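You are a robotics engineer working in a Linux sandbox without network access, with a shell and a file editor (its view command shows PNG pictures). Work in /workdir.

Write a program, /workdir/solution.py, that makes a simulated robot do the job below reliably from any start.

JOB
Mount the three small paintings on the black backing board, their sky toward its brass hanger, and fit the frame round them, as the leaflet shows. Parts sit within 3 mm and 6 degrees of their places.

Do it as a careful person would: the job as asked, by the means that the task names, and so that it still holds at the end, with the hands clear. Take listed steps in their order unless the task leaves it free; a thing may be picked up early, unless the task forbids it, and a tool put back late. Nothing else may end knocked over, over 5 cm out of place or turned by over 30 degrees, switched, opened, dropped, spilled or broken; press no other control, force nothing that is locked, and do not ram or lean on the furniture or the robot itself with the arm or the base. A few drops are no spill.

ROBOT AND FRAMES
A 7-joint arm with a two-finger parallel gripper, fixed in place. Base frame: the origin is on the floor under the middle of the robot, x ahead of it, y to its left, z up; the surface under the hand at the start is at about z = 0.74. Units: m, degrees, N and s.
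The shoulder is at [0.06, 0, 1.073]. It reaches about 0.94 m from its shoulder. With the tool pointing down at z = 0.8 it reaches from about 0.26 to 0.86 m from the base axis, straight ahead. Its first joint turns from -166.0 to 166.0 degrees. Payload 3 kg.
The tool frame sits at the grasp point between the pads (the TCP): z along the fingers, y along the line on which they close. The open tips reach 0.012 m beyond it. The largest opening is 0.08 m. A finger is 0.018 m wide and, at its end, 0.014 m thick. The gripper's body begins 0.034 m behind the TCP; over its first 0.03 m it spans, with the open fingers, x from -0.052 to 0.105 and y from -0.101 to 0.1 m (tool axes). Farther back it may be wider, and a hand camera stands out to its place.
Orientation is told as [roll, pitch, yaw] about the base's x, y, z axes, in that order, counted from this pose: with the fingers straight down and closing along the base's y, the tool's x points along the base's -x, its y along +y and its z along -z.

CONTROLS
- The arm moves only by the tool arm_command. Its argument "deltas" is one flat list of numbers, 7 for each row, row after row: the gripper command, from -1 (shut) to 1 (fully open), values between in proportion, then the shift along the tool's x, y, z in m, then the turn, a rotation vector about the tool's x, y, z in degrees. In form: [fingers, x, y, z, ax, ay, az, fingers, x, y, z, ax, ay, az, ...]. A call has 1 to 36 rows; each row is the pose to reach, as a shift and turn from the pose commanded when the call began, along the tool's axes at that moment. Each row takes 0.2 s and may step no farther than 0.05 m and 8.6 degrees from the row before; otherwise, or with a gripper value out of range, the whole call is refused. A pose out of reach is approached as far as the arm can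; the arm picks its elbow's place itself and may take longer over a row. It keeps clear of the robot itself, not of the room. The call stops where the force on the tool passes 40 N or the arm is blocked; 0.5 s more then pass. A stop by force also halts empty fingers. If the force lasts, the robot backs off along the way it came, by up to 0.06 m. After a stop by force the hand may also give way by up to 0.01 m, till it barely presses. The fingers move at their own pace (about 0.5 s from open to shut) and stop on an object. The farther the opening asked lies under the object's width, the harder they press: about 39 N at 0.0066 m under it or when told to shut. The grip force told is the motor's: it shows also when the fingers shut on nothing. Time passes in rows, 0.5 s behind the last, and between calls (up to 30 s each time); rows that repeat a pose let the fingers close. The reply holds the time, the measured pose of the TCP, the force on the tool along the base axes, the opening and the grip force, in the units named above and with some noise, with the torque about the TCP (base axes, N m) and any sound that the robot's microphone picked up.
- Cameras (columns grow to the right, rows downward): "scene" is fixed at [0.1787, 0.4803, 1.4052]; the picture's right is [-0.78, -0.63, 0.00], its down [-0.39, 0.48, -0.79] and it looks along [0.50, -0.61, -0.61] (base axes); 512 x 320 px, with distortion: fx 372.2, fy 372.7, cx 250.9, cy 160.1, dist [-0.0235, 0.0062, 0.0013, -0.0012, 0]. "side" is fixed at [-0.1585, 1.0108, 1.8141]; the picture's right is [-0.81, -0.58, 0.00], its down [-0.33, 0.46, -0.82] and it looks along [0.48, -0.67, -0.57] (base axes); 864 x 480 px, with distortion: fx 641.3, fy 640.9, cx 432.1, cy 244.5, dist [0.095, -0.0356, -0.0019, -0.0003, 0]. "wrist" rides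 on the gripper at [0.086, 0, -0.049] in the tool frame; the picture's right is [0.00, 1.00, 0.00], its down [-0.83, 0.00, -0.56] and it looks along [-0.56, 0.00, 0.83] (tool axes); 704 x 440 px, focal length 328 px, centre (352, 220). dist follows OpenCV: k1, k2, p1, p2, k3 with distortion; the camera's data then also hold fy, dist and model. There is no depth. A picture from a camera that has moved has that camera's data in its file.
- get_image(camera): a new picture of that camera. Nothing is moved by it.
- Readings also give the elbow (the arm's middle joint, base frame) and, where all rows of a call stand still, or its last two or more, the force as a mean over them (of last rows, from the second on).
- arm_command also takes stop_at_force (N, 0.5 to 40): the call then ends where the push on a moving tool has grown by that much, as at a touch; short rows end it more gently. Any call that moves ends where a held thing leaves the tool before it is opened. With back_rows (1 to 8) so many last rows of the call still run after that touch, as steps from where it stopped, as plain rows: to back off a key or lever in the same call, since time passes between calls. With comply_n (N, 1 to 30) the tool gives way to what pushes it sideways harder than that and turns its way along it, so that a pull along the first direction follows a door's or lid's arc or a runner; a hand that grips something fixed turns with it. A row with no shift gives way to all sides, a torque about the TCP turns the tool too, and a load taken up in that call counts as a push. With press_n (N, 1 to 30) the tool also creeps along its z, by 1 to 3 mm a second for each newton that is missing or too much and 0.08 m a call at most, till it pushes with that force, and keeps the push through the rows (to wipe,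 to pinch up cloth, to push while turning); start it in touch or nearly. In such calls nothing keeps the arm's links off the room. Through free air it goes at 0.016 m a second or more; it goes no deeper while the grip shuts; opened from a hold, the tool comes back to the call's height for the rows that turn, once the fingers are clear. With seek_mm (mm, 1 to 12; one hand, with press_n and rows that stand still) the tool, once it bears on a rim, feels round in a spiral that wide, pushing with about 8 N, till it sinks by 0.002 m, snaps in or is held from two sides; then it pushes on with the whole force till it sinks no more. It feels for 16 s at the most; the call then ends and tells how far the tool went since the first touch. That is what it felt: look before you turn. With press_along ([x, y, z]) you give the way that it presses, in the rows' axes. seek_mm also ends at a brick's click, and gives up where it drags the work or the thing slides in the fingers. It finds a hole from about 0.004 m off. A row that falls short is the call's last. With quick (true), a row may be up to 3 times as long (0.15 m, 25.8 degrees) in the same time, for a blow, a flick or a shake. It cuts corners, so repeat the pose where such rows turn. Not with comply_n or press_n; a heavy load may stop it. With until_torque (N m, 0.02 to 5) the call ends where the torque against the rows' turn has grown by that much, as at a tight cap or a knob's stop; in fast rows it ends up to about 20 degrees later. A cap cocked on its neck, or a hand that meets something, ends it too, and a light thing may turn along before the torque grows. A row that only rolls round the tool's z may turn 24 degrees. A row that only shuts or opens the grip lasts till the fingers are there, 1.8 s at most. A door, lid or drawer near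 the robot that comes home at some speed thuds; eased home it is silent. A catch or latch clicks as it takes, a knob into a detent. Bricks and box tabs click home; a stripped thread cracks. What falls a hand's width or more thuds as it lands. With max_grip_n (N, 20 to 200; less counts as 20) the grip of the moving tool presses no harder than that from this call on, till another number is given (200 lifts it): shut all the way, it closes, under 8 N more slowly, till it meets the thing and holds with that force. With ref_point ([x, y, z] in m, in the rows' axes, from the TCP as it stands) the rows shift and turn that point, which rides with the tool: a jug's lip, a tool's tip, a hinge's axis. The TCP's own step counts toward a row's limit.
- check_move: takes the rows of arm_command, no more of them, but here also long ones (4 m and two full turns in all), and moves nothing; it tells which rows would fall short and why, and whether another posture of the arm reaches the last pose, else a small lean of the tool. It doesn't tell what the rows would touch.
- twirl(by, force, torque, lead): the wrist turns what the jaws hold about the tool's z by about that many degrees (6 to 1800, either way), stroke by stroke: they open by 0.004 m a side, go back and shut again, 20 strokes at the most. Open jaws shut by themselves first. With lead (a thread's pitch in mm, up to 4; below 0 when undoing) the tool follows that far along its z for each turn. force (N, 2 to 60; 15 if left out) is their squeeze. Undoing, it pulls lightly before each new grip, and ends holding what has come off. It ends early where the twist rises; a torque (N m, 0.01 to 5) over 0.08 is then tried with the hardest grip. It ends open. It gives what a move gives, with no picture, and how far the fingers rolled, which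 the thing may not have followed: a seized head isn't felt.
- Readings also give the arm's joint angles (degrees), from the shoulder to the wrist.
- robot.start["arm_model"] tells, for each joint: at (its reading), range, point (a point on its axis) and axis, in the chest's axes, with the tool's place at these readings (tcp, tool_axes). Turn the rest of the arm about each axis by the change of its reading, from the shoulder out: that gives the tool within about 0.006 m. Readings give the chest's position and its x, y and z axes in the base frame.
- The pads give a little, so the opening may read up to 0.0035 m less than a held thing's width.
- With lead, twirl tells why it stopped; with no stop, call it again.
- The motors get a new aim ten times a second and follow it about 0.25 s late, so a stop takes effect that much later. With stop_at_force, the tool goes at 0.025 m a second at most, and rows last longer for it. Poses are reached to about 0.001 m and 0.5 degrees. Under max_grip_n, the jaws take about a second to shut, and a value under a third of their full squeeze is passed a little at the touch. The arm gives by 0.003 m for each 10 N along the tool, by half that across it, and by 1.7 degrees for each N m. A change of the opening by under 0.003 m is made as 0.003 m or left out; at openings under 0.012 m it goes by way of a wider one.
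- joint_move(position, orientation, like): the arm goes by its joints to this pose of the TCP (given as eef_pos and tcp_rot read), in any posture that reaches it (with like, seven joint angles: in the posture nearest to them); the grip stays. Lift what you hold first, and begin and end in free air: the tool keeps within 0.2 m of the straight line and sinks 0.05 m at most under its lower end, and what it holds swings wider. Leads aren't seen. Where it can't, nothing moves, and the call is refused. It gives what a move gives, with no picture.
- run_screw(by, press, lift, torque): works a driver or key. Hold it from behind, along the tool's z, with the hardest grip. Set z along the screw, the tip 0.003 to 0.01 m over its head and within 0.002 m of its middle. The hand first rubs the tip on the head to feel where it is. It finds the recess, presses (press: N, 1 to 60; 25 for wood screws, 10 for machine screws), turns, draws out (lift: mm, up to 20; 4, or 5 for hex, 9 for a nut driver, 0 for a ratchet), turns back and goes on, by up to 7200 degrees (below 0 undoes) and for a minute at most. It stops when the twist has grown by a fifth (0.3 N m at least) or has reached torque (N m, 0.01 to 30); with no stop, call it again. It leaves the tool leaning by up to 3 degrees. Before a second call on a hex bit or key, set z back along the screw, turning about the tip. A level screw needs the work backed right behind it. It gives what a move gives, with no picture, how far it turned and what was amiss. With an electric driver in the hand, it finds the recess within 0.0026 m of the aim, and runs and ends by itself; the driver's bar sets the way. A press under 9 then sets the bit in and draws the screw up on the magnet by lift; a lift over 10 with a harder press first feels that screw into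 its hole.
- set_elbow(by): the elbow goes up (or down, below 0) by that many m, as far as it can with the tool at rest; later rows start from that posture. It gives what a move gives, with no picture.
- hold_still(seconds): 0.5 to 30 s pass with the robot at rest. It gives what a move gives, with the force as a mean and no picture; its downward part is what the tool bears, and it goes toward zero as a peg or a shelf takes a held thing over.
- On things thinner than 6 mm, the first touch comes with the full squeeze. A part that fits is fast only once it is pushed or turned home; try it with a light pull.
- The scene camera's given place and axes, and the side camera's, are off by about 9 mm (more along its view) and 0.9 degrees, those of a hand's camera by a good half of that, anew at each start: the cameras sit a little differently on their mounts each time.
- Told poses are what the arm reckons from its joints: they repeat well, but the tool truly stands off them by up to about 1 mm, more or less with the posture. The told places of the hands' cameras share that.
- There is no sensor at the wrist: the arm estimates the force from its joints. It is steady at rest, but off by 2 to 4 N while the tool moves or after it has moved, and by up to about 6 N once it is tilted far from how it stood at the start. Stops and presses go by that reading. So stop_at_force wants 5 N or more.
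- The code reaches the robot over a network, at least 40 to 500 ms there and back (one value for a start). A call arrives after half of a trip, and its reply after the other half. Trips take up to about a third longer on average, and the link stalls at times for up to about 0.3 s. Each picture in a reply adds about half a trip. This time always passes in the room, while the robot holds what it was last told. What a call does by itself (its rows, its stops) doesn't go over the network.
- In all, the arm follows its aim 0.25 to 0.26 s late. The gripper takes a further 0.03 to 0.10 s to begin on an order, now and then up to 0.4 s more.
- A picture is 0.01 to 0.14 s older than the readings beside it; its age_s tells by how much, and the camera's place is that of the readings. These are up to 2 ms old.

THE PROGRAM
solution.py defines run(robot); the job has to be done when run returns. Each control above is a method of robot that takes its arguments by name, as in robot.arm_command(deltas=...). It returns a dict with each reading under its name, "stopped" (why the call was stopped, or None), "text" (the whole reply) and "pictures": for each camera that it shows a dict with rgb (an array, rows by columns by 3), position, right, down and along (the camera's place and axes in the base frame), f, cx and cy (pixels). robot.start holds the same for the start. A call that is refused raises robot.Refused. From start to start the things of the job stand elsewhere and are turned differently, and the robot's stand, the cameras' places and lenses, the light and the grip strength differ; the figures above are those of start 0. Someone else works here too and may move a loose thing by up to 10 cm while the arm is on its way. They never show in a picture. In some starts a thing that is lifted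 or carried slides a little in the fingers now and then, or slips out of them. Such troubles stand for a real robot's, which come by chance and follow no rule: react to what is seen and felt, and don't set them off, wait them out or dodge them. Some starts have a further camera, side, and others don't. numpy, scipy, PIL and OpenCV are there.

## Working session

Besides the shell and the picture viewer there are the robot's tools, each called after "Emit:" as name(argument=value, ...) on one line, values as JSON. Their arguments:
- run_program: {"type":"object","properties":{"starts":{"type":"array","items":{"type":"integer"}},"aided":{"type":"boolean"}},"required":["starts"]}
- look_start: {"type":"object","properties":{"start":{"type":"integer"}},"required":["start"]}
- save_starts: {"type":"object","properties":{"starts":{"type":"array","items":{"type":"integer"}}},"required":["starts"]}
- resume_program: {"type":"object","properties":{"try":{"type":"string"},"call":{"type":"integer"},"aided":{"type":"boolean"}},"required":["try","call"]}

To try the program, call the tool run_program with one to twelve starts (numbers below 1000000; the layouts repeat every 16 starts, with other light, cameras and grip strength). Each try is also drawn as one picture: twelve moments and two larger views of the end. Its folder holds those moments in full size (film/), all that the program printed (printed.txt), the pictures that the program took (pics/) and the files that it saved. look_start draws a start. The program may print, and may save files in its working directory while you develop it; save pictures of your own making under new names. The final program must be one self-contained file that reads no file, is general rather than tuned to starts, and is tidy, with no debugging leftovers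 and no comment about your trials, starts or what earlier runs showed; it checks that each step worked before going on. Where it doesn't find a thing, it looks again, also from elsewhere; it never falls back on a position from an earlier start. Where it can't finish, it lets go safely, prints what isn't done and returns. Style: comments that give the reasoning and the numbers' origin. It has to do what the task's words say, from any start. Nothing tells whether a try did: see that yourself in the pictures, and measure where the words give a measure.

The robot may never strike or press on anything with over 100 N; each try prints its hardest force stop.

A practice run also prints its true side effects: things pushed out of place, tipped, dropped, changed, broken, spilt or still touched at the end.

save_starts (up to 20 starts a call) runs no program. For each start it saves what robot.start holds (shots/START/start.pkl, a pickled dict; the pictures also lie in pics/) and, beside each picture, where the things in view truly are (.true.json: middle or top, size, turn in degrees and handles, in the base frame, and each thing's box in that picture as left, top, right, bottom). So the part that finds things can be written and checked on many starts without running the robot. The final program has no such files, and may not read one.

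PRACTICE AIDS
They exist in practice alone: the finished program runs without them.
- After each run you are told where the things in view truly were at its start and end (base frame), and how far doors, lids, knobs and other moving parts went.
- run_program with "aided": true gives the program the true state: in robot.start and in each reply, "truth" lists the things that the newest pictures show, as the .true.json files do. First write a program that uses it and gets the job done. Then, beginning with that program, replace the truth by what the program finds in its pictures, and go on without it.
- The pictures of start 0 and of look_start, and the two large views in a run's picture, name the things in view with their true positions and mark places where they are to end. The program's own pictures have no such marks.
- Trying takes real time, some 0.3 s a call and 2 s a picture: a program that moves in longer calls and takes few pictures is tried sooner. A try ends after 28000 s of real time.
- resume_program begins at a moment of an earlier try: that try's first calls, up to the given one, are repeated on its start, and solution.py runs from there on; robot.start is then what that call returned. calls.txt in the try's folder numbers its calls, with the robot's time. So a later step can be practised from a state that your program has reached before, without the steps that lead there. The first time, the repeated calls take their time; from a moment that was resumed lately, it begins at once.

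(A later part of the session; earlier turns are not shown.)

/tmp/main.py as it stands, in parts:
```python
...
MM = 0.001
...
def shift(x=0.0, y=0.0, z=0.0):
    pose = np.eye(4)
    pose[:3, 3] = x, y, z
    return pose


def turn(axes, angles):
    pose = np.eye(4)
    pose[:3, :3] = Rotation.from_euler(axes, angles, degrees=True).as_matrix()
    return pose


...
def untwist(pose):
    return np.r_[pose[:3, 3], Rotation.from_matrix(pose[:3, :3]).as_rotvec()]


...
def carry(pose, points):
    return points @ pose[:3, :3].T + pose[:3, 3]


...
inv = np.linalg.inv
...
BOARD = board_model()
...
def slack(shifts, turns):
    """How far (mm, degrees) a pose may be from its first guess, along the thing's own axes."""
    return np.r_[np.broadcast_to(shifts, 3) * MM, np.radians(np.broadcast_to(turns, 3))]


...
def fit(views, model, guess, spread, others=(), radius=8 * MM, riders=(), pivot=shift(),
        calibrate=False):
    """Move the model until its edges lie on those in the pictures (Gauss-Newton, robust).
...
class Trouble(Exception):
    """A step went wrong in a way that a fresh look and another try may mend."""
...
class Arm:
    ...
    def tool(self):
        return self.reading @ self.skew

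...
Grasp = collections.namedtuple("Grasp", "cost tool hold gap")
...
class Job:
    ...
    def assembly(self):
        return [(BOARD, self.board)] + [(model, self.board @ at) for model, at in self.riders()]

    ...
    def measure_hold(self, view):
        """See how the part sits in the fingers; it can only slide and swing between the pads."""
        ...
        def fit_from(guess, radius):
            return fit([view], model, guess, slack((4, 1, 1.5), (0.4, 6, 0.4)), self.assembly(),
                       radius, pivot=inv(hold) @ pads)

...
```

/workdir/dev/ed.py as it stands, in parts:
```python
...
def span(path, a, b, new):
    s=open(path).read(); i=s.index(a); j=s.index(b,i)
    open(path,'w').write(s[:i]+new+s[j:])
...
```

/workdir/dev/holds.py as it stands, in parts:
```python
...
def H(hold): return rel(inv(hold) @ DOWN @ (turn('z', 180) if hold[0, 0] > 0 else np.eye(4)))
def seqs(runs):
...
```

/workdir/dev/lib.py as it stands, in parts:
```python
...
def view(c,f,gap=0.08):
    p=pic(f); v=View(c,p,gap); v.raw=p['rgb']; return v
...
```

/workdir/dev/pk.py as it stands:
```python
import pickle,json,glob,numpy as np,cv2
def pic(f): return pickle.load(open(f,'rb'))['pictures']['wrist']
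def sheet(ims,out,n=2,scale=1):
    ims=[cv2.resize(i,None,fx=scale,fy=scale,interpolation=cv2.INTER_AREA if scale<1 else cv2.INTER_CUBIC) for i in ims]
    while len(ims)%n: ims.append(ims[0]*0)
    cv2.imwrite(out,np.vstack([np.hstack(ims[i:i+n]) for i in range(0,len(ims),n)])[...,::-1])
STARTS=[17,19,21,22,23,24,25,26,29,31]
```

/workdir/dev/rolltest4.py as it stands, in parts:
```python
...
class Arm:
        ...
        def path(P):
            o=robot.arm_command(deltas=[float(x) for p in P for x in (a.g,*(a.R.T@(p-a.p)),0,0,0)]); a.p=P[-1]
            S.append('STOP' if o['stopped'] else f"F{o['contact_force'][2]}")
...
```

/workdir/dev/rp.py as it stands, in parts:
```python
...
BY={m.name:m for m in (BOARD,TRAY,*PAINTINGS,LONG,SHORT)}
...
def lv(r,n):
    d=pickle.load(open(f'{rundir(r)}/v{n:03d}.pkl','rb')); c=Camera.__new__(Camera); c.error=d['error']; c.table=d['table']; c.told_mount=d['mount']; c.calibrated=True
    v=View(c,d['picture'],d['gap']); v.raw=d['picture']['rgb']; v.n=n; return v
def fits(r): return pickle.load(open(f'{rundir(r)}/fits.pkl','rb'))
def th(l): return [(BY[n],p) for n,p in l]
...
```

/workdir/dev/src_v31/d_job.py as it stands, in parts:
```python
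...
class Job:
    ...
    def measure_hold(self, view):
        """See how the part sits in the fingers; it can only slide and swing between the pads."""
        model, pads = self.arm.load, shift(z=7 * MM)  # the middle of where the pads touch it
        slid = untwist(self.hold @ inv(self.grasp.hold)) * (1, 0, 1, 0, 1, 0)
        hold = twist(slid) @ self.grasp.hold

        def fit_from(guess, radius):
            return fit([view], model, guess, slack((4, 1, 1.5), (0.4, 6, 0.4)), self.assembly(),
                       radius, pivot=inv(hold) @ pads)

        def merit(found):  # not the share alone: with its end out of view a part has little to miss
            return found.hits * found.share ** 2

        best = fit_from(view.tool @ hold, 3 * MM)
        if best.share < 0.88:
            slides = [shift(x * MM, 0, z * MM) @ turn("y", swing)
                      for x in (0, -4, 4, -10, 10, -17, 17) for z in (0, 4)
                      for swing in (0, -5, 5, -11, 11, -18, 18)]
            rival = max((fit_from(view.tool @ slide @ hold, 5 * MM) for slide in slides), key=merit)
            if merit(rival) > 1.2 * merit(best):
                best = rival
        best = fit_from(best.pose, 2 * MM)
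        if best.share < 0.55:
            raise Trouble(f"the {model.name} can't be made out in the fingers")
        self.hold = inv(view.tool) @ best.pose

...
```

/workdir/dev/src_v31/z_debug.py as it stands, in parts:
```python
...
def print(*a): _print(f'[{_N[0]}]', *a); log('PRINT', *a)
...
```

```bash
cd /workdir && cat src/a_geometry.py; cat dev/rp.py; cat src/z_debug.py
```

```text
"""Mount three paintings on a backing board and fit the frame round them.

All measuring is done with the wrist camera. Each thing is a small model of convex solids:
a colour pattern finds it roughly, and a fit of its edges gives its pose to a few tenths of
a millimetre. The camera's own mounting is first calibrated on the backing board. Each part
is measured again in the fingers, in the same picture as the board, before it is lowered.

Poses are 4 x 4 matrices in the base frame. Lengths are in metres, angles in degrees.
"""
import collections
import heapq
import itertools

import cv2
import numpy as np
from scipy.spatial.transform import Rotation

MM = 0.001
TABLE = 0.74  # height of the table top, from the job sheet
TRAY_TOP = TABLE + 6 * MM


# --------------------------------------------------------------------------- poses

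def shift(x=0.0, y=0.0, z=0.0):
    pose = np.eye(4)
    pose[:3, 3] = x, y, z
    return pose


def turn(axes, angles):
    pose = np.eye(4)
    pose[:3, :3] = Rotation.from_euler(axes, angles, degrees=True).as_matrix()
    return pose


def flat(x, y, z, yaw):
    return shift(x, y, z) @ turn("z", yaw)


def twist(step):
    """The pose for a shift (m) and a rotation vector (rad)."""
    pose = shift(*step[:3])
    pose[:3, :3] = Rotation.from_rotvec(step[3:]).as_matrix()
    return pose


def untwist(pose):
    return np.r_[pose[:3, 3], Rotation.from_matrix(pose[:3, :3]).as_rotvec()]


def apart(a, b):
    """Distance and angle between two poses."""
    step = untwist(inv(a) @ b)
    return np.linalg.norm(step[:3]), np.degrees(np.linalg.norm(step[3:]))


def carry(pose, points):
    return points @ pose[:3, :3].T + pose[:3, 3]


def yaw_of(pose):
    return np.degrees(np.arctan2(pose[1, 0], pose[0, 0]))


def tilt_of(pose):
    return np.degrees(np.arccos(np.clip(pose[2, 2], -1, 1)))


def roll_of(pose):
    return np.degrees(np.arctan2(pose[2, 1], pose[2, 2]))


def grid(xs, ys, zs):
    return np.array(list(itertools.product(xs, ys, zs)), float)


inv = np.linalg.inv
UP = np.array([0.0, 0.0, 1.0])
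DOWN = np.diag([-1.0, 1.0, -1.0, 1.0])  # the tool's axes at roll = pitch = yaw = 0


# --------------------------------------------------------------------------- models

class Solid:
    """An upright convex prism, given in mm. `top` and `side` name the colour cues of its faces.

    `creased` tells whether the edges between two visible faces show in a picture.
    """

    def __init__(self, outline, low, high, top, side, creased=True):
        outline = np.array(outline, float) * MM
        along = np.roll(outline, -1, axis=0) - outline
        walls = np.c_[along[:, 1], -along[:, 0], np.zeros(len(along))]
        walls /= np.linalg.norm(walls, axis=1, keepdims=True)
        foot = np.c_[outline, np.full(len(outline), low * MM)]
        head = np.c_[outline, np.full(len(outline), high * MM)]
        self.corners = np.r_[foot, head]
        self.normals = np.r_[walls, [UP, -UP]]
        self.offsets = np.r_[(walls * foot).sum(1), high * MM, -low * MM]
        self.creased, self.height = creased, (high - low) * MM
        self.edges = []  # two ends, then the normal and cue of the faces to the left and right
        for i, wall in enumerate(walls):
            j = (i + 1) % len(walls)
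            self.edges += [(head[i], head[j], UP, top, wall, side),
                           (foot[j], foot[i], -UP, side, wall, side),
                           (foot[j], head[j], wall, side, walls[j], side)]

    def holds(self, points, margin):
        return (points @ self.normals.T < self.offsets + margin).all(-1)

    def hides(self, eye, points):
        """Whether the line of sight to each point passes through the solid."""
        rate = (points - eye) @ self.normals.T
        room = self.offsets - 0.3 * MM - self.normals @ eye  # shrunk: its own edges stay visible
        at = room / np.where(np.abs(rate) < 1e-9, 1e-9, rate)
        enter = np.where(rate <= -1e-9, at, 0).max(1)
        leave = np.where(rate > -1e-9, at, 1).min(1)
        return enter < np.minimum(leave, 1)


class Model:
    """A rigid thing: its solids, points along their edges, and its colour pattern.

    The pattern is a list of (x, y, z, cue, weight) in mm; a negative weight forbids the cue.
    """

    def __init__(self, name, solids, pattern):
        self.name, self.solids, self.pattern = name, solids, pattern
        rows = []
        for solid in solids:
            for a, b, *faces in solid.edges:
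                length = np.linalg.norm(b - a)
                # Corners are rounded and blurred, so the points keep off them. The square root
                # keeps long edges from outvoting the short ones that fix the lengthwise place.
                margin = min(2.5 * MM, 0.4 * length)
                count = 4 * int(1.5 * np.sqrt(length / MM)) if length > 10 * MM else 4
                spots, pitch = np.linspace(margin, length - margin, count + 1, retstep=True)
                rows += [(a + (b - a) * spot / length, rank, pitch, (b - a) / length, length,
                          solid.height, solid.creased, *faces) for rank, spot in enumerate(spots)]
        (self.points, self.ranks, self.pitches, self.tangents, self.spans, self.depths,
         self.creased, normal_a, cue_a, normal_b, cue_b) = map(np.array, zip(*rows))
        self.normals = np.stack([normal_a, normal_b], 1)
        self.cues = np.array([[CUES.index(a), CUES.index(b)] for a, b in zip(cue_a, cue_b)])
        self.corners = np.concatenate([solid.corners for solid in solids])

    def middle(self, pose):
        return carry(pose, self.corners.mean(0))


def occupied(points, things, margin=0.0):
    """Which points lie in the main solid of one of the (model, pose) things."""
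    return np.any([model.solids[0].holds(carry(inv(pose), points), margin)
                   for model, pose in things], axis=0)


def box(x, y, length, width):
    return [(x - length / 2, y - width / 2), (x + length / 2, y - width / 2),
            (x + length / 2, y + width / 2), (x - length / 2, y + width / 2)]


CUES = ["wood", "gilt", "paint", "grey", "black", "tray", "table", "paper",
        "green", "warm", "sky", "sea"]

# Sizes (mm) are those of the edges as the camera sees them; rounding makes them some 0.5 mm
# less than the parts' full sizes. A model's origin is the middle of its underside. Its +y
# points to the hanger (board), the sky (painting) or the gilt inner side (moulding).
PLATE_TOP = 9 * MM
BLOCKS = (-76, 0, 76)
PEG_HEIGHT = 9 * MM  # above the plate; the blocks stand 7 mm high
PEGS = [(x * sx, y * sy) for x, y in ((127, 18), (85, 41)) for sx in (-1, 1) for sy in (-1, 1)]


def board_model():
    plate = Solid(box(0, 0, 274.1, 102), 0.2, 8.4, "black", "black", creased=False)
    blocks = [Solid(box(x, 0, 43.7, 23.7), 8.6, 15.2, "wood", "wood") for x in BLOCKS]
    # A peg is 6 mm thick; its last millimetre is chamfered and hardly shows in the outline.
    octagon = 3.1 * np.array([(np.cos(a), np.sin(a)) for a in np.arange(8) * np.pi / 4])
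    pegs = [Solid(octagon + place, 8.7, 17, "wood", "wood", creased=False) for place in PEGS]
    pattern = [(x, y, 9, "black", 1) for x in range(-120, 121, 20) for y in (-30, 30)]
    pattern += [(x, 0, 9, "black", 2) for x in (-115, -38, 38, 115)]
    pattern += [(x + dx, 0, 15, "wood", 2) for x in BLOCKS for dx in (-14, 0, 14)]
    pattern += [(x, y, 9, "black", -1) for x in range(-120, 121, 40) for y in (-62, 62)]
    pattern += [(x, 62, 3, "gilt", 3) for x in (-7, 7)]  # the brass hanger
    return Model("backing board", [plate] + blocks + pegs, pattern)


def tray_model():
    """One of the two thin boards on which the parts are laid out; its lip is at the far end."""
    plate = Solid(box(0, 0, 219.6, 299.6), 0.2, 5.8, "tray", "tray", creased=False)
    lip = Solid(box(0, 146, 219.6, 7.6), 6, 17.8, "wood", "wood")
    pattern = [(x, y, 6, "tray", 1) for x in range(-100, 101, 50) for y in range(-140, 131, 45)]
    pattern += [(x, y, 6, "tray", -1) for x in (-120, 120) for y in range(-140, 131, 45)]
    pattern += [(x, -160, 6, "tray", -1) for x in range(-100, 101, 50)]
    pattern += [(x, 146, 18, "wood", 1) for x in range(-100, 101, 50)]
    return Model("tray", [plate, lip], pattern)


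def painting_model(name, rows):
    """`rows` is the picture in 10 mm cells, sky first: green, warm, light and dark blue."""
    cue = {"g": "green", "o": "warm", "l": "sky", "d": "sea"}
    pattern = [(10 * i - 30, 20 - 10 * j, 16, cue[cell], 1)
               for j, row in enumerate(rows) for i, cell in enumerate(row) if cell in cue]
    model = Model(name, [Solid(box(0, 0, 69.5, 49.5), 0.5, 16, "paint", "grey")], pattern)
    model.length, model.width, model.height = 70 * MM, 50 * MM, 16 * MM
    model.markings = [(np.array(mark[:3]) * MM, UP, mark[3], True) for mark in pattern]
    return model


def moulding_model(name, length):
    outer, inner = length / 2 - 0.5, length / 2 - 20.1
    body = Solid([(-outer, -9.9), (outer, -9.9), (inner, 9.9), (-inner, 9.9)], 0.5, 25.9,
                 "wood", "wood")
    gilt_edge = grid((-inner, inner), (3.4,), (25.9,)) * MM
    body.edges.append((*gilt_edge, UP, "gilt", -UP, "wood"))
    xs = np.linspace(-inner, inner, 9)
    pattern = [(x, y, 24, "wood", 1) for x in xs for y in (-6, 0, 6)]
    pattern += [(x, y, 24, "wood", -0.4) for x in xs for y in (-22, 22)]
    pattern += [(s * (inner + 8), 0, 24, "wood", 1) for s in (-1, 1)]
    pattern += [(s * (outer + d), 0, 24, "wood", -1) for s in (-1, 1) for d in (5, 15)]
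    model = Model(name, [body], pattern)
    model.length, model.width, model.height = length * MM, 20 * MM, 26 * MM
    # Gilt on one strip and nowhere else tells the top from the three other long faces.
    strips = [(y, z, (0, 0, up)) for y in (-6.3, 6.3) for z, up in ((26, 1), (0, -1))]
    strips += [(10 * side, z, (0, side, 0)) for side in (-1, 1) for z in (5, 21)]
    model.markings = [(np.array([x, y, z]) * MM, normal, "gilt", (y, z) == (6.3, 26))
                      for x in xs for y, z, normal in strips]
    return model


BOARD = board_model()
TRAY = tray_model()
LIGHTHOUSE = painting_model("lighthouse painting",
                            ["ooo.ooo", "gg..ooo", "ggg..oo", "gggggg.", "ggggggg"])
SUNSET = painting_model("sunset painting",
                        ["oooooo.", "oooooo.", "ooooooo", "dd...dd", "dd...dd"])
BOAT = painting_model("sailing boat painting",
                      ["lllllll", ".ll.lll", "oll..ll", "dd...dd", "dd...dd"])
LONG = moulding_model("long moulding", 273)
SHORT = moulding_model("short moulding", 101)
PAINTINGS = (LIGHTHOUSE, SUNSET, BOAT)

# How a part rests: its quarter turns about its length away from upright, the middle of the
# face that is down (in the part's frame, z up), and its width and height as it rests.
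Stance = collections.namedtuple("Stance", "quarters foot width height")


def stance_of(model, pose):
    quarters = (round(roll_of(pose) / 90) + 1) % 4 - 1
    width, height = (model.height, model.width) if quarters % 2 else (model.width, model.height)
    foot = shift(z=model.height / 2) @ turn("x", -90 * quarters) @ shift(z=-height / 2)
    return Stance(quarters, foot, width, height)


# The leaflet is an A3 sheet that leans back on a foot, 265 mm high; 20 mm are added at either
# side. Its origin is the middle of its lower edge, and +y points to its back.
LEAFLET = Model("leaflet", [Solid([(0, 0), (193, 0), (125, 265)], -230, 230, "paper", "paper")], [])
LEAFLET_AXES = turn("xz", (90, 90))  # the prism lies on its side
LEAFLET_PATTERN = [(x, y, 0, "paper", weight) for x in range(-200, 201, 25)
                   for y, weight in ((10, 1), (-10, -1))]
LEAFLET_PATTERN += [(x, 10, 0, "paper", -2) for x in (-230, 230)]

# The leaflet's steps in their order, each with the part's seat on the board.
STEPS = [(model, flat(x * MM, y * MM, PLATE_TOP, yaw)) for model, x, y, yaw in (
    (LIGHTHOUSE, BLOCKS[0], 0, 0), (SUNSET, BLOCKS[1], 0, 0), (BOAT, BLOCKS[2], 0, 0),
    (LONG, 0, 41, 180), (LONG, 0, -41, 0), (SHORT, -127, 0, -90), (SHORT, 127, 0, 90))]


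"""replay helpers: rp.py RUN fitno... -> /tmp/a.png"""
from lib import *
BY={m.name:m for m in (BOARD,TRAY,*PAINTINGS,LONG,SHORT)}
def rundir(r): return glob.glob(f'/workdir/runs/{r}*')[0]
def lv(r,n):
    d=pickle.load(open(f'{rundir(r)}/v{n:03d}.pkl','rb')); c=Camera.__new__(Camera); c.error=d['error']; c.table=d['table']; c.told_mount=d['mount']; c.calibrated=True
    v=View(c,d['picture'],d['gap']); v.raw=d['picture']['rgb']; v.n=n; return v
def fits(r): return pickle.load(open(f'{rundir(r)}/fits.pkl','rb'))
def th(l): return [(BY[n],p) for n,p in l]
def refit(r,k):
    F=fits(r)[k]; V=[lv(r,n) for n in F['views']]
    return V,F,fit(V,BY[F['model']],F['guess'],F['spread'],th(F['others']),F['radius'],th(F['riders']),F.get('pivot',np.eye(4)))
def ovl(r,k,scale=1):
    V,F,f=refit(r,k); print(k,F['model'],F['views'],round(F['share'],2),'now',round(f.share,2),show(f.pose))
    return [draw(v,[(BY[F['model']],f.pose)]+[(m,f.pose@p) for m,p in th(F['riders'])],scale,others=th(F['others'])) for v in V]
if __name__=='__main__':
    ims=[]
    for a in sys.argv[2:]:
        ims+=[lv(sys.argv[1],int(a[1:])).raw] if a[0]=='v' else ovl(sys.argv[1],int(a))
    sheet(ims,'/tmp/a.png',3 if len(ims)>4 else 2,.9 if len(ims)>4 else 1.2)


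# ======== DEV ONLY ========
import time as _t, pickle as _pk, traceback as _tb
_print = print
_LOG = open('log.txt', 'w'); _N = [0, 0, 0.0]; _VIEWS = []
def log(*a): _print(f'[{_N[0]} t{_N[2]:.0f}]', *a, file=_LOG, flush=True)
def print(*a): _print(f'[{_N[0]}]', *a); log('PRINT', *a)
def show(T): return f'({T[0,3]*1e3:.1f},{T[1,3]*1e3:.1f},{T[2,3]*1e3:.1f}) y{yaw_of(T):.1f} t{tilt_of(T):.1f}'
def rel(T): u = untwist(T); return f'{np.round(u[:3]*1e3,1)} {np.round(np.degrees(u[3:]),1)}'
class _Robot:
    def __init__(s, r): s.r = r; s.start = r.start; s.Refused = r.Refused
    def __getattr__(s, n):
        def f(**k):
            o = getattr(s.r, n)(**k); _N[0] += 1; _N[2] = o.get('time_s', _N[2])
            if n == 'arm_command':
                log('  arm', len(k['deltas'])//7, {a: b for a, b in k.items() if a != 'deltas'} or '', o['eef_pos'], o['tcp_rot'], 'F', o['contact_force'], 'gap', o['finger_gap'], o['stopped'] or '', 'elbow z', o['elbow'][2], 'j3', round(o['joint angles'][2]), [l for l in o['text'].split('\n') if 'sound' in l or 'reach' in l] or '')
            elif n in ('set_elbow', 'joint_move'): log('  ' + n, o['elbow'], o['eef_pos'])
            elif n == 'check_move' and 'every row' not in o['text']: log('  check', o['text'][:300].replace('\n', ' '))
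            return o
        return f
_vi = View.__init__
def _v(s, camera, picture, gap):
    _vi(s, camera, picture, gap); s.n = _N[0]
    _pk.dump(dict(picture=picture, gap=gap, error=camera.error, table=camera.table, mount=camera.told_mount), open(f'v{s.n:03d}.pkl', 'wb'))
View.__init__ = _v
_fit = fit; _FITS = []
def fit(views, model, guess, spread, others=(), radius=8*MM, riders=(), pivot=shift(), calibrate=False):
    f = _fit(views, model, guess, spread, others, radius, riders, pivot, calibrate)
    _FITS.append(dict(call=_N[0], views=[v.n for v in views], model=model.name, guess=guess, spread=spread, radius=radius, pivot=pivot, pose=f.pose, share=f.share, others=[(m.name, p) for m, p in others], riders=[(m.name, p) for m, p in riders]))
    if (radius < 11*MM and not (radius == 5*MM and model is not BOARD)) or model is BOARD: log(f'    fit#{len(_FITS)-1}', model.name[:6], [v.n for v in views], f'{f.share:.2f} {f.hits}', show(f.pose), 'd', rel(inv(guess) @ f.pose))
    return f
def _wrap(name, after=None):
    g = getattr(Job, name)
    def f(s, *a):
        log('>', name, *[x.name if isinstance(x, Model) else x for x in a if isinstance(x, (int, Model))]); r = g(s, *a)
        if after: log('<', name, after(s, r, *a))
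        return r
    setattr(Job, name, f)
_wrap('calibrate', lambda s, r: f'cam {rel(s.arm.camera.error)} board {show(s.board)} leaflet {[show(p) for _, p in s.leaflet]}')
_wrap('survey', lambda s, r, w: '; '.join(m.name[:6] + show(p) for m, p in s.loose))
_wrap('inspect', lambda s, r, st: f'{sorted(s.seated)} board {show(s.board)}')
_wrap('choose_grasp', lambda s, r, *a: f'cost {r.cost:.1f} {rel(r.tool @ DOWN)} gap {r.gap:.4f}')
_wrap('measure_hold', lambda s, r, v: rel(inv(s.hold) @ DOWN @ (turn('z', 180) if s.hold[0, 0] > 0 else np.eye(4))) + ' part ' + show(v.tool @ s.hold))
_wrap('examine', lambda s, r, *a: show(r[0]) + f' roll {roll_of(r[0]):.0f}')
_wrap('free_edges', lambda s, r, *a: [show(t @ p) for t, p in r[:3]] + [len(r)])
for _n in ('take', 'mount', 'set_aside', 'do_step', 'seek_board', 'stand_up', 'tip_over', 'lay_down'): _wrap(_n)
_run = run
def run(robot):
    t0 = _t.process_time()
    try: _run(_Robot(robot))
    except Exception: print(_tb.format_exc())
    finally: _pk.dump(_FITS, open('fits.pkl', 'wb')); print(f'time {_N[2]:.0f} cpu {_t.process_time()-t0:.0f}')
```

```bash
cd /workdir && cat src/c_arm.py; cat dev/mstat.py; cat dev/lg.sh; ls runs | tail -30; df -h /workdir | tail -1
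```

```text
# --------------------------------------------------------------------------- the arm

class Trouble(Exception):
    """A step went wrong in a way that a fresh look and another try may mend."""


SHOULDER = np.array([0.06, 0.0, 1.073])
FINGERTIP = 11.5 * MM  # beyond the TCP
# A place in free air, and the joint angles that reach it with the elbow straight up.
REST = shift(0.45, 0, 1.03) @ DOWN
REST_JOINTS = [0, -23, 0, 149, 0, 54, 0]


def azimuth(point):
    return np.degrees(np.arctan2(point[1], point[0] - SHOULDER[0]))


def wrist_turn(tool):
    """The tool's yaw from the arm's own direction; the last joint allows -119 to 209."""
    _, _, z, w = Rotation.from_matrix((tool @ DOWN)[:3, :3]).as_quat()
    return (2 * np.degrees(np.arctan2(z, w)) - azimuth(tool[:3, 3]) + 135) % 360 - 135


def reachable(tool, spare=1.0):
    """A quick test from the arm's build, to sort out poses before check_move is asked.

    The wrist lies 0.207 m behind the TCP and 0.088 m off the tool's axis, and at most 0.719 m
    from the shoulder. At its limits the arm is slow to settle, so `spare` times 12 mm of reach
    and 4 degrees of the last joint are kept in hand.
    """
    flange = tool[:3, 3] - 0.207 * tool[:3, 2]
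    x, y, z = tool[:3, :3].T @ (SHOULDER - flange)
    return (np.hypot(np.hypot(x, y) - 0.088, z) < 0.719 - 0.012 * spare
            and np.hypot(*flange[:2]) > 0.31 + 0.02 * spare
            and abs(wrist_turn(tool) - 45) < 164 - 4 * spare)


def strain(tool):
    """About how near (0 to 1) the last joint comes to its ends; 1 and more is past them.

    That joint turns with the forearm as seen along the tool. At full stretch the forearm comes
    from some 0.33 m above the shoulder, unless the arm swings its elbow aside.
    """
    x, y, _ = tool[:3, :3].T @ (SHOULDER + 0.33 * UP - tool[:3, 3] + 0.207 * tool[:3, 2])
    return abs((np.degrees(np.arctan2(y, x)) + 135) % 360 - 180) / 164


def drawn_back(tool, distance):
    return shift(*(-distance * turn("z", azimuth(tool[:3, 3]))[:3, 0])) @ tool


def between(start, goal, shares):
    """Poses on the straight way; the tool turns the way round that the last joint allows."""
    ends = []
    for pose in (start, goal):
        yaw = wrist_turn(pose) + azimuth(pose[:3, 3])
        ends.append(np.r_[pose[:3, 3], yaw, untwist(turn("z", -yaw) @ pose @ DOWN)[3:]])
    states = [ends[0] + (ends[1] - ends[0]) * share for share in shares]
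    return [flat(*state[:4]) @ twist(np.r_[0, 0, 0, state[4:]]) @ DOWN for state in states]


def way_length(start, goal):
    """Distance and angle along the way that between() takes."""
    poses = between(start, goal, np.linspace(0, 1, 5))
    return np.sum([apart(a, b) for a, b in zip(poses, poses[1:])], axis=0)


def aim(target, distance, yaw, down):
    """The tool pose whose camera looks at the target, `down` degrees below the level."""
    tool = turn("yz", (down - 56, yaw)) @ DOWN  # with the fingers upright it looks 56 down
    eye = np.array([0.086, 0, -0.049]) + distance * np.array([-0.56, 0, 0.83])
    return shift(*(np.asarray(target) - carry(tool, eye))) @ tool


def finger_points(gap):
    """Points 3 mm apart on both fingertips, and on the fingers' outer faces."""
    tip = grid(np.linspace(-9, 9, 7), np.linspace(0, 14, 6), (FINGERTIP / MM,))
    back = np.array([(x, 14 + (12 - z) * 0.28, z) for x in (-9, 0, 9) for z in (6, 0, -6, -12)])
    points = np.r_[tip, back] * MM + (0, gap / 2, 0)
    return np.r_[points, points * (1, -1, 1)]


# The underside of the gripper's body as the job sheet gives it, then the wrist behind it.
BODY = np.r_[grid(np.linspace(-52, 105, 8), np.linspace(-100, 100, 11), (-34,)),
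             grid((-52, 105), (-100, 0, 100), (-100,)),
             grid((-65, 0, 65), (-65, 0, 65), (-160, -230))] * MM


class Arm:
    """Moves, grip and pictures, with the latest readings.

    The tool's pose as told with a picture differs from the arm's reading by up to a millimetre,
    depending on the posture. Things are measured in pictures, so `skew` converts to that.
    """

    def __init__(self, robot):
        self.robot, self.grip, self.load = robot, 1.0, None
        self.skew = np.eye(4)
        self.read(robot.start)
        self.command = self.reading
        self.camera = Camera(robot.start["pictures"]["wrist"], self.reading)

    @property
    def tool(self):
        return self.reading @ self.skew

    def read(self, reply):
        self.reading = shift(*reply["eef_pos"]) @ turn("xyz", reply["tcp_rot"]) @ DOWN
        self.gap, self.joints = reply["finger_gap"], reply["joint angles"]

    def rows(self, poses):
        steps = [untwist(inv(self.command) @ pose @ inv(self.skew)) for pose in poses]
        return [float(value) for step in steps
                for value in (self.grip, *step[:3], *np.degrees(step[3:]))]

    def send(self, poses, **options):
        try:
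            reply = self.robot.arm_command(deltas=self.rows(poses), **options)
        except self.robot.Refused as refusal:
            raise Trouble(f"a move was refused ({refusal})") from refusal
        self.read(reply)
        # Rows count from the commanded pose, which the reply doesn't tell. The joints stick within
        # 0.5 mm of it, so it is reckoned here and only drawn gently toward the reading.
        sent = poses[-1] @ inv(self.skew)
        distance, angle = apart(sent, self.reading)
        trust = 1 if reply["stopped"] or distance > 2 * MM or angle > 1.2 else 0.2
        self.command = sent @ twist(trust * untwist(inv(sent) @ self.reading))
        if self.load and self.gap < self.load.width - 4 * MM:
            name, self.load = self.load.name, None
            raise Trouble(f"the {name} slipped out of the fingers")
        return reply["stopped"]

    def can_go(self, *goals):
        """Whether check_move finds the straight ways through these poses in reach."""
        poses = [pose for a, b in zip((self.tool, *goals), goals)
                 for pose in between(a, b, np.linspace(0, 1, 9)[1:])]
        try:
            return "every row is in reach" in self.robot.check_move(deltas=self.rows(poses))["text"]
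        except self.robot.Refused:
            return False

    def raise_elbow(self):
        """The elbow sinks as the wrist turns to and fro, and a low elbow fouls the robot's body."""
        self.read(self.robot.set_elbow(by=0.3))
        self.command = self.reading

    def unwind(self):
        """Go by the joints to the rest posture; only in the open, as the hand may swing wide."""
        try:
            self.read(self.robot.joint_move(position=REST[:3, 3].tolist(), orientation=[0, 0, 0],
                                            like=REST_JOINTS))
        except self.robot.Refused:
            return  # nothing has moved, and the arm can work on as it is
        self.command = self.reading

    def move(self, goal, retry=True):
        """Through free air, easing in and out; more gently with a part in the fingers."""
        pace = (0.03, 6.5) if self.load else (0.045, 8.0)  # m and degrees a row, at the fastest
        needed = 1.5 * (way_length(self.tool, goal) / pace).max()  # easing peaks at 1.5 x the mean
        calls = int(needed / 32) + 1
        shares = np.linspace(0, 1, int(needed / calls) + 3)[1:]
        for stage in between(self.tool, goal, np.arange(1, calls + 1) / calls):
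            poses = between(self.tool, stage, shares ** 2 * (3 - 2 * shares))
            if self.send(poses + [stage]):  # the repeated row lets the arm settle
                raise Trouble("the arm met something on its way")
            distance, angle = apart(self.tool, stage)
            if distance > 6 * MM or angle > 3:
                if not retry:
                    raise Trouble("a pose was out of reach")
                self.raise_elbow()
                return self.move(goal, False)

    def feel(self, goal, force=8, step=1.5 * MM):
        """Toward the goal until something pushes back with `force` N; tells if it did."""
        count = int(min(apart(self.tool, goal)[0] / step, 35)) + 1
        poses = between(self.tool, goal, np.arange(1, count + 1) / count)
        return bool(self.send(poses, stop_at_force=force))

    def open_to(self, gap):
        self.grip, self.load = float(np.clip(gap / 0.04 - 1, -1, 1)), None
        self.send([self.command @ self.skew] * 2)

    def rise(self, height):
        self.move(shift(z=height) @ self.tool)

    def picture(self):
        return self.robot.get_image(camera="wrist")["pictures"]["wrist"]

    def look(self):
        view = View(self.camera, self.picture(), self.gap)
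        self.skew = inv(self.reading) @ view.tool
        return view


"""per mount: number of holds measured, guarded descents, outcome"""
import sys,glob,re
for d in sorted(sum((glob.glob(f'/workdir/runs/{r}*') for r in sys.argv[1:]),[])):
    L=open(d+'/log.txt').read().split('\n'); out=[]; cur=None
    for l in L:
        if '> mount' in l: cur=dict(step=l.split()[-1],call=l.split()[0][1:],h=0,f=0)
        elif cur:
            if '< measure_hold' in l: cur['h']+=1
            elif "'stop_at_force'" in l: cur['f']+=1
            elif '> inspect' in l or '> set_aside' in l or 'PRINT' in l:
                o='ok' if 'inspect' in l else 'aside' if 'aside' in l else 'setback'
                if o!='ok' or cur['h']>4 or cur['f']>1: out.append(f"s{cur['step']}@{cur['call']}:h{cur['h']}f{cur['f']}{o}")
                cur=None
    print(d.split('/')[-1],*out)
#!/bin/bash
# lg.sh RUN from to [all]
f=$(ls -d /workdir/runs/$1*|head -1)/log.txt
awk -v a=$2 -v b=$3 '{n=substr($1,2)+0; if(n>=a&&n<=b)print}' $f | grep -v '> measure_hold\|> choose_grasp' | if [ -z "$4" ]; then grep -v '  arm \|fit#'; else cat; fi | sed 's/elbow z [0-9.]*//; s/stop_at_force/sf/' | cut -c1-${W:-170}
025_start61
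025_start62
026_start60
027_start60
028_start60
029_start60
030_start63
030_start64
030_start65
030_start66
030_start67
030_start69
030_start70
030_start71
030_start72
030_start73
030_start76
030_start77
031_start1004
031_start1010
031_start1011
031_start1014
031_start2003
031_start2005
031_start2008
031_start2015
031_start3010
031_start3015
031_start3020
031_start3022
/dev/vda        252G  9.8G   72G  12% /
```

```bash
cd /workdir && export PYTHONPATH=$PYTHONPATH:dev && cat > dev/t_track.py <<'E'
"""line_up board fits: wide radius vs small radius"""
from rp import *
import os
for d in sorted(sum((glob.glob(f'/workdir/runs/{r}*') for r in sys.argv[1:]),[])):
    r=os.path.basename(d); FF=fits(r)
    for k,F in enumerate(FF):
        if F['model']!='backing board' or len(F['views'])!=1 or F['radius']!=5*MM: continue
        u=untwist(inv(F['guess'])@F['pose'])[:2]*1e3
        if np.abs(u).max()<1.5: continue
        V=[lv(r,n) for n in F['views']]
        out=[]
        for rad in (5*MM,2*MM,1.2*MM):
            f=fit(V,BOARD,F['guess'],F['spread'],th(F['others']),rad,th(F['riders']))
            u=untwist(inv(F['guess'])@f.pose)[:2]*1e3
            out.append(f'{np.round(u,1)} {f.hits}/{f.share:.2f}')
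        print(r,k,F['call'],F['others'][0][0][:5],f"z{F['others'][0][1][2,3]*1e3:.0f}",' | '.join(out))
E
time python dev/t_track.py 030 031
```

```text
030_start63 359 93 saili z762 [-3.1  0. ] 60/0.90 | [-0.  0.] 57/0.89 | [-0.  0.] 57/0.89
031_start2003 226 100 saili z763 [-4.2 -0.1] 62/0.93 | [-0.  -0.1] 56/0.89 | [-0.  -0.1] 56/0.89
031_start2003 332 108 saili z791 [4.2 0.5] 89/0.98 | [-0.5  0.5] 75/0.79 | [-0.6  0.5] 75/0.79
031_start2003 338 112 saili z763 [-4.7  0.2] 63/0.94 | [0.  0.2] 56/0.89 | [0.  0.2] 56/0.89
031_start2003 341 114 saili z763 [-2.2 -0.1] 58/0.88 | [ 0.  -0.1] 56/0.89 | [-0.  -0.1] 56/0.89
031_start2003 358 142 saili z791 [5.8 0.1] 135/0.96 | [1.4 0.1] 51/0.37 | [0.3 0.2] 62/0.45
031_start2003 486 174 long  z791 [-2.8  0.9] 60/0.64 | [ 0.7 -1. ] 79/0.95 | [ 0.7 -1. ] 79/0.95
real	0m1.278s
user	0m1.320s
sys	0m0.130s
```

```bash
cd /workdir && cat dev/holds.py; cat dev/lib.py | head -30; W=150 dev/lg.sh 031_start1010 188 200 all | grep -v '  arm '; W=150 dev/lg.sh 030_start66 178 188 all | grep -v '  arm '
```

```text
import sys,re; sys.path.insert(0,'/workdir/dev')
from rp import *
def rel(T): u = untwist(T); return f'{np.round(u[:3]*1e3,1)} {np.round(np.degrees(u[3:]),1)}'
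def H(hold): return rel(inv(hold) @ DOWN @ (turn('z', 180) if hold[0, 0] > 0 else np.eye(4)))
def seqs(runs):
    for r in runs:
        F=fits(r); L=open(rundir(r)+'/log.txt').read().split('\n'); seq=[]
        for l in L+['> take']:
            if '> take' in l:
                if seq: yield r,seq
                seq=[]
            m=re.match(r'\[(\d+) .*< measure_hold (.*) part',l)
            if m: n=int(m[1]); seq.append((n,[f for f in F if f['call']==n][0],m[2]))
def squared(hold,nom):
    s=untwist(hold@inv(nom))*(1,0,1,0,1,0); return twist(s)@nom
PADS=shift(z=7*MM)
def hfit(v,M,h,move,oth,rad):
    g=v.tool@PADS@move; f=fit([v],None,g,slack((4,1,1.5),(.4,6,.4)),oth,rad,[(M,inv(PADS)@h)])
    return f._replace(pose=f.pose@inv(PADS)@h)
if __name__=='__main__':
  t0=time.time()
  for r,seq in seqs(sys.argv[1:]):
    nom=None
    for n,f,old in seq:
        v=lv(r,n); M=BY[f['model']]; oth=th(f['others'])
        if nom is None: nom=hold=inv(v.tool)@f['guess']
        h=squared(hold,nom)
        first=b=hfit(v,M,h,np.eye(4),oth,3*MM); note=''
        sc=lambda f:f.hits*f.share**2
        if first.share<.88:
            fs=[hfit(v,M,h,shift(x*MM,0,z*MM)@turn('y',s),oth,5*MM) for x in (0,-4,4,-10,10,-17,17) for z in (0,4) for s in (0,-5,5,-11,11,-18,18)]
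            g=max(fs,key=sc); note=f'RIV {g.share:.2f} {g.hits} {sc(g)/max(sc(first),1):.2f} {H(inv(v.tool)@g.pose)}'
            if sc(g)>1.2*sc(first): b=g
        hold=inv(v.tool)@b.pose
        d=np.linalg.norm(carry(b.pose,M.corners)-carry(v.tool@h,M.corners),axis=1).max()*1e3
        print(r[4:],n,M.name[:5],f'{first.share:.2f} {first.hits} moved {d:.1f}',H(hold),'| old',old,note)
  print(time.time()-t0)
import sys,glob,pickle,json,time,types,numpy as np,cv2
sys.path.insert(0,'/workdir/dev')
from pk import pic,sheet,STARTS
src=''.join(open(f).read() for f in sorted(glob.glob('/workdir/src/[a-y]_*.py')))
open('/tmp/main.py','w').write(src)
sys.path.insert(0,'/tmp')
import importlib, main as S
from main import *
def newcam(s):
    p=pic(f'/workdir/runs/006_start{s}/first.pkl')
    tool=np.eye(4); al=np.array([-0.5605,0,0.8281]); M=shift(0.086,0,-0.049); M[:3,:3]=np.c_[[0,1,0],np.cross(al,[0,1,0]),al]
    c=Camera(p,pose_of_picture(p)@inv(M)); c.balance(p); return c
def view(c,f,gap=0.08):
    p=pic(f); v=View(c,p,gap); v.raw=p['rgb']; return v
def draw(v,things,scale=2,im=None,dots=True,others=()):
    im=cv2.resize(v.raw,None,fx=scale,fy=scale,interpolation=cv2.INTER_CUBIC) if im is None else im
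    for m,T in things:
        P,px,n,met=find_edges(v,m,T,list(things)+list(others),0.6*MM)
        if not len(P): continue
        uv=v.pixels(carry(T,P)); miss=((uv-px)*n).sum(1)
        for a,k,e in zip(uv,met,miss):
            cv2.circle(im,tuple(int(x) for x in ((a+.5)*scale-.5)*16),20,(0,255,0) if k and abs(e)<1 else (255,0,255),-1,cv2.LINE_AA,4)
    return im
def show(T): return f'({T[0,3]*1e3:.1f},{T[1,3]*1e3:.1f},{T[2,3]*1e3:.1f}) yaw {yaw_of(T):.1f} tilt {tilt_of(T):.1f}'
CAL=pickle.load(open('/workdir/dev/cal.pkl','rb'))
def calcam(s):
    c=newcam(s); c.error=CAL[s]; return c
def truth(s,prefix=('part','cal','survey')):
    d=json.load(open(f'/workdir/runs/006_start{s}/data.json')); out={}
    for t in d['truth']:
[188 t294]     fit#410 short  [188] 0.98 51 (520.9,320.3,789.7) y30.5 t1.0 d [0.9 0.1 0.2] [ 0.1 -1.1  0.3]
[188 t294]     fit#411 short  [188] 0.92 48 (520.9,320.3,789.6) y30.6 t1.0 d [-0.   0.  -0.1] [0.  0.  0.1]
[188 t294] < measure_hold [-0.3 -0.1 28.9] [-0.1  1.  -0.4] part (520.9,320.3,789.6) y30.6 t1.0
[188 t294] > mount 5
[191 t303]     fit#412 short  [191] 0.87 45 (598.4,102.7,790.8) y179.6 t0.3 d [-0.6 -0.1  0.7] [-0.2  0.1  0.2]
[191 t303]     fit#511 short  [191] 0.89 47 (598.7,102.5,789.7) y179.9 t2.4 d [-0.  -0.1  0.3] [-0.1 -0.2 -0. ]
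[191 t303] < measure_hold [-0.7 -0.3 29.4] [ 0.3 -1.5 -0.5] part (598.7,102.5,789.7) y179.9 t2.4
[191 t303]     fit#512 backin [191] 0.80 196 (598.8,-29.1,739.7) y-89.8 t0.0 d [-0.7  0.  -0.3] [0. 0. 0.]
[193 t307]     fit#513 short  [193] 0.90 47 (597.9,102.2,790.0) y179.8 t0.6 d [-0.   0.1  0.4] [-0.2 -0.4  0.3]
[193 t307]     fit#514 short  [193] 0.89 47 (598.0,102.1,789.9) y179.9 t0.5 d [-0.  0. -0.] [-0.   0.1  0.1]
[193 t307] < measure_hold [-0.5 -0.2 29. ] [ 0.2 -1.1 -0.4] part (598.0,102.1,789.9) y179.9 t0.5
[193 t307]     fit#515 backin [193] 0.85 218 (598.7,-29.1,740.1) y-89.9 t0.0 d [ 0.  -0.1  0.1] [ 0.  -0.  -0.1]
[195 t308]     fit#516 short  [195] 0.93 43 (597.8,101.8,762.9) y179.7 t2.6 d [ 0.6 -0.   0.8] [-0.1 -2.7  0.2]
[195 t308]     fit#517 short  [195] 0.91 42 (597.7,101.8,763.0) y179.7 t2.7 d [ 0.1 -0.   0.1] [-0.  -0.1  0. ]
[195 t308] < measure_hold [ 0.3 -0.  28.1] [ 0.1  1.7 -0.2] part (597.7,101.8,763.0) y179.7 t2.7
[195 t308]     fit#518 backin [195] 0.79 158 (599.4,-29.1,741.1) y-89.9 t0.0 d [-0.   0.7  1.1] [0. 0. 0.]
[197 t310]     fit#519 short  [197] 0.83 39 (599.6,102.2,762.3) y-179.8 t2.5 d [-0.6 -0.1 -0.4] [-0.3  2.5  0.3]
[197 t310]     fit#618 short  [197] 0.80 41 (597.6,102.5,764.5) y-179.9 t3.0 d [ 0.1 -0.  -0. ] [-0.2 -0.1  0.1]
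[197 t310] < measure_hold [ 0.2  0.  26.4] [ 0.6  4.7 -0.2] part (597.6,102.5,764.5) y-179.9 t3.0
[197 t310]     fit#619 backin [197] 0.93 179 (599.4,-28.8,741.0) y-89.9 t0.0 d [-0.3 -0.1  1. ] [-0. -0. -0.]
[198 t314] > set_aside
[199 t314] > lay_down
[179 t318]     fit#750 short  [179] 0.90 53 (598.9,102.6,790.5) y-179.6 t0.6 d [-0.1  0.2  0.3] [-0.2 -0.4  0.1]
[179 t318]     fit#751 short  [179] 0.88 52 (599.0,102.7,790.6) y-179.6 t0.7 d [-0.1 -0.   0.1] [-0.1 -0.  -0. ]
[179 t318] < measure_hold [ 0.1 -0.3 28.2] [ 0.4  0.  -0. ] part (599.0,102.7,790.6) y-179.6 t0.7
[179 t318]     fit#752 backin [179] 0.89 267 (600.1,-28.6,740.2) y-89.6 t0.0 d [-0.  -0.   0.2] [0. 0. 0.]
[181 t320]     fit#753 short  [181] 0.96 48 (598.9,102.6,761.6) y-179.5 t1.2 d [0.4 0.3 0.2] [-0.1 -1.1  0.2]
[181 t320]     fit#754 short  [181] 0.96 47 (598.8,102.6,761.7) y-179.4 t1.3 d [ 0.1 -0.   0.1] [-0.1 -0.1  0. ]
[181 t320] < measure_hold [ 0.3 -0.3 27.9] [ 0.2  1.3 -0.2] part (598.8,102.6,761.7) y-179.4 t1.3
[181 t320]     fit#755 backin [181] 0.93 198 (600.0,-28.4,739.9) y-89.7 t0.0 d [-0.2 -0.  -0.1] [ 0.   0.  -0.1]
[184 t324]     fit#756 short  [184] 1.00 42 (599.5,98.5,750.1) y-179.5 t0.2 d [-0.2  0.2 -0.4] [-0.1  0.4  0.1]
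[184 t324]     fit#757 short  [184] 0.95 42 (599.6,98.4,751.5) y-179.3 t3.2 d [-0.1  0.1  1.4] [ 0.  -3.3  0.2]
[184 t324] < measure_hold [ 1.9 -0.4 26.8] [ 0.1  4.2 -0.3] part (599.6,98.4,751.5) y-179.3 t3.2
[187 t328]     fit#758 short  [187] 0.92 54 (599.2,102.3,788.3) y179.9 t4.1 d [-0.   0.2 -1.3] [-0.2  3.9  0. ]
[187 t328]     fit#759 short  [187] 0.90 53 (599.3,102.3,788.2) y179.9 t4.3 d [-0.  -0.  -0.1] [-0.1  0.1 -0. ]
[187 t328] < measure_hold [-0.  -0.3 28.3] [ 0.3  0.2 -0. ] part (599.3,102.3,788.2) y179.9 t4.3
[187 t328]     fit#760 backin [187] 0.92 254 (600.3,-28.4,740.1) y-89.6 t0.0 d [-0.   0.3  0.1] [0. 0. 0.]
```

```bash
cd /workdir && export PYTHONPATH=$PYTHONPATH:dev && cat dev/ed.py && cat > dev/t_hold.py <<'E'
"""replay Job.measure_hold in chains; compare with what the run measured"""
from holds import *
import os
tot=dict(n=0,old=0,new=0); t0=time.time()
runs=[os.path.basename(d) for d in sorted(sum((glob.glob(f'/workdir/runs/{r}*') for r in sys.argv[1:]),[]))]
def dist(M,a,b): return np.linalg.norm(carry(a,M.corners)-carry(b,M.corners),axis=1).max()*1e3
for r,seq in seqs(runs):
    J=Job.__new__(Job); prev_old=None; FF=None
    for i,(n,f,old) in enumerate(seq):
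        v=lv(r,n); M=BY[f['model']]; oth=th(f['others'])
        if i==0:
            J.hold=inv(v.tool)@f['guess']; J.grasp=Grasp(0,None,J.hold,0); J.arm=types.SimpleNamespace(load=M); FF=fits(r)
        J.assembly=lambda: oth
        before=J.hold
        try: J.measure_hold(v)
        except Trouble as e: print(r,n,e); continue
        o=inv(v.tool)@[g for g in FF if g['call']==n and g['model']==f['model']][-1]['pose']
        if i:
            a,b=dist(M,prev_old,o),dist(M,before,J.hold); tot['n']+=1; tot['old']+=a>2; tot['new']+=b>2
            if dist(M,o,J.hold)>1.5: print(r[4:],n,M.name[:5],f'z{(v.tool@o)[2,3]*1e3:.0f} jump old {a:.1f} new {b:.1f} | old',H(o),'new',H(J.hold))
        prev_old=o
print(tot,round(time.time()-t0))
E
python - <<'E'
from ed import *
span(D,'''        def fit_from(guess, radius):''','''        if best.share < 0.55:
            raise Trouble(f"the {model.name} can't''','''        def fit_from(guess, radius, swing=6):
            return fit([view], model, guess, slack((4, 1, 1.5), (0.4, swing, 0.4)), self.assembly(),
                       radius, pivot=inv(hold) @ pads)

        # Mostly it hasn't moved. A fit that is free to swing may be drawn off by a neighbour's edge.
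        best = fit_from(view.tool @ hold, 1.5 * MM, 0.1)
        best = clearly_best(best, fit_from(view.tool @ hold, 3 * MM), 1.1)
        if best.share < 0.88:
            slides = [shift(x * MM, 0, z * MM) @ turn("y", swing)
                      for x in (0, -4, 4, -10, 10, -17, 17) for z in (0, 4)
                      for swing in (0, -5, 5, -11, 11, -18, 18)]
            rival = max((fit_from(view.tool @ slide @ hold, 5 * MM) for slide in slides), key=merit)
            best = clearly_best(best, rival, 1.2)
''') if 0 else None
E
python dev/t_hold.py 030 031
```

```text
def sub(path, old, new, count=1):
    s=open(path).read()
    assert old in s, (path, old[:60])
    open(path,'w').write(s.replace(old,new,count))
def span(path, a, b, new):
    s=open(path).read(); i=s.index(a); j=s.index(b,i)
    open(path,'w').write(s[:i]+new+s[j:])
A,B,C,D,Z=['/workdir/src/'+n+'.py' for n in ('a_geometry','b_vision','c_arm','d_job','z_debug')]
{'n': 634, 'old': np.int64(68), 'new': np.int64(68)} 207
```

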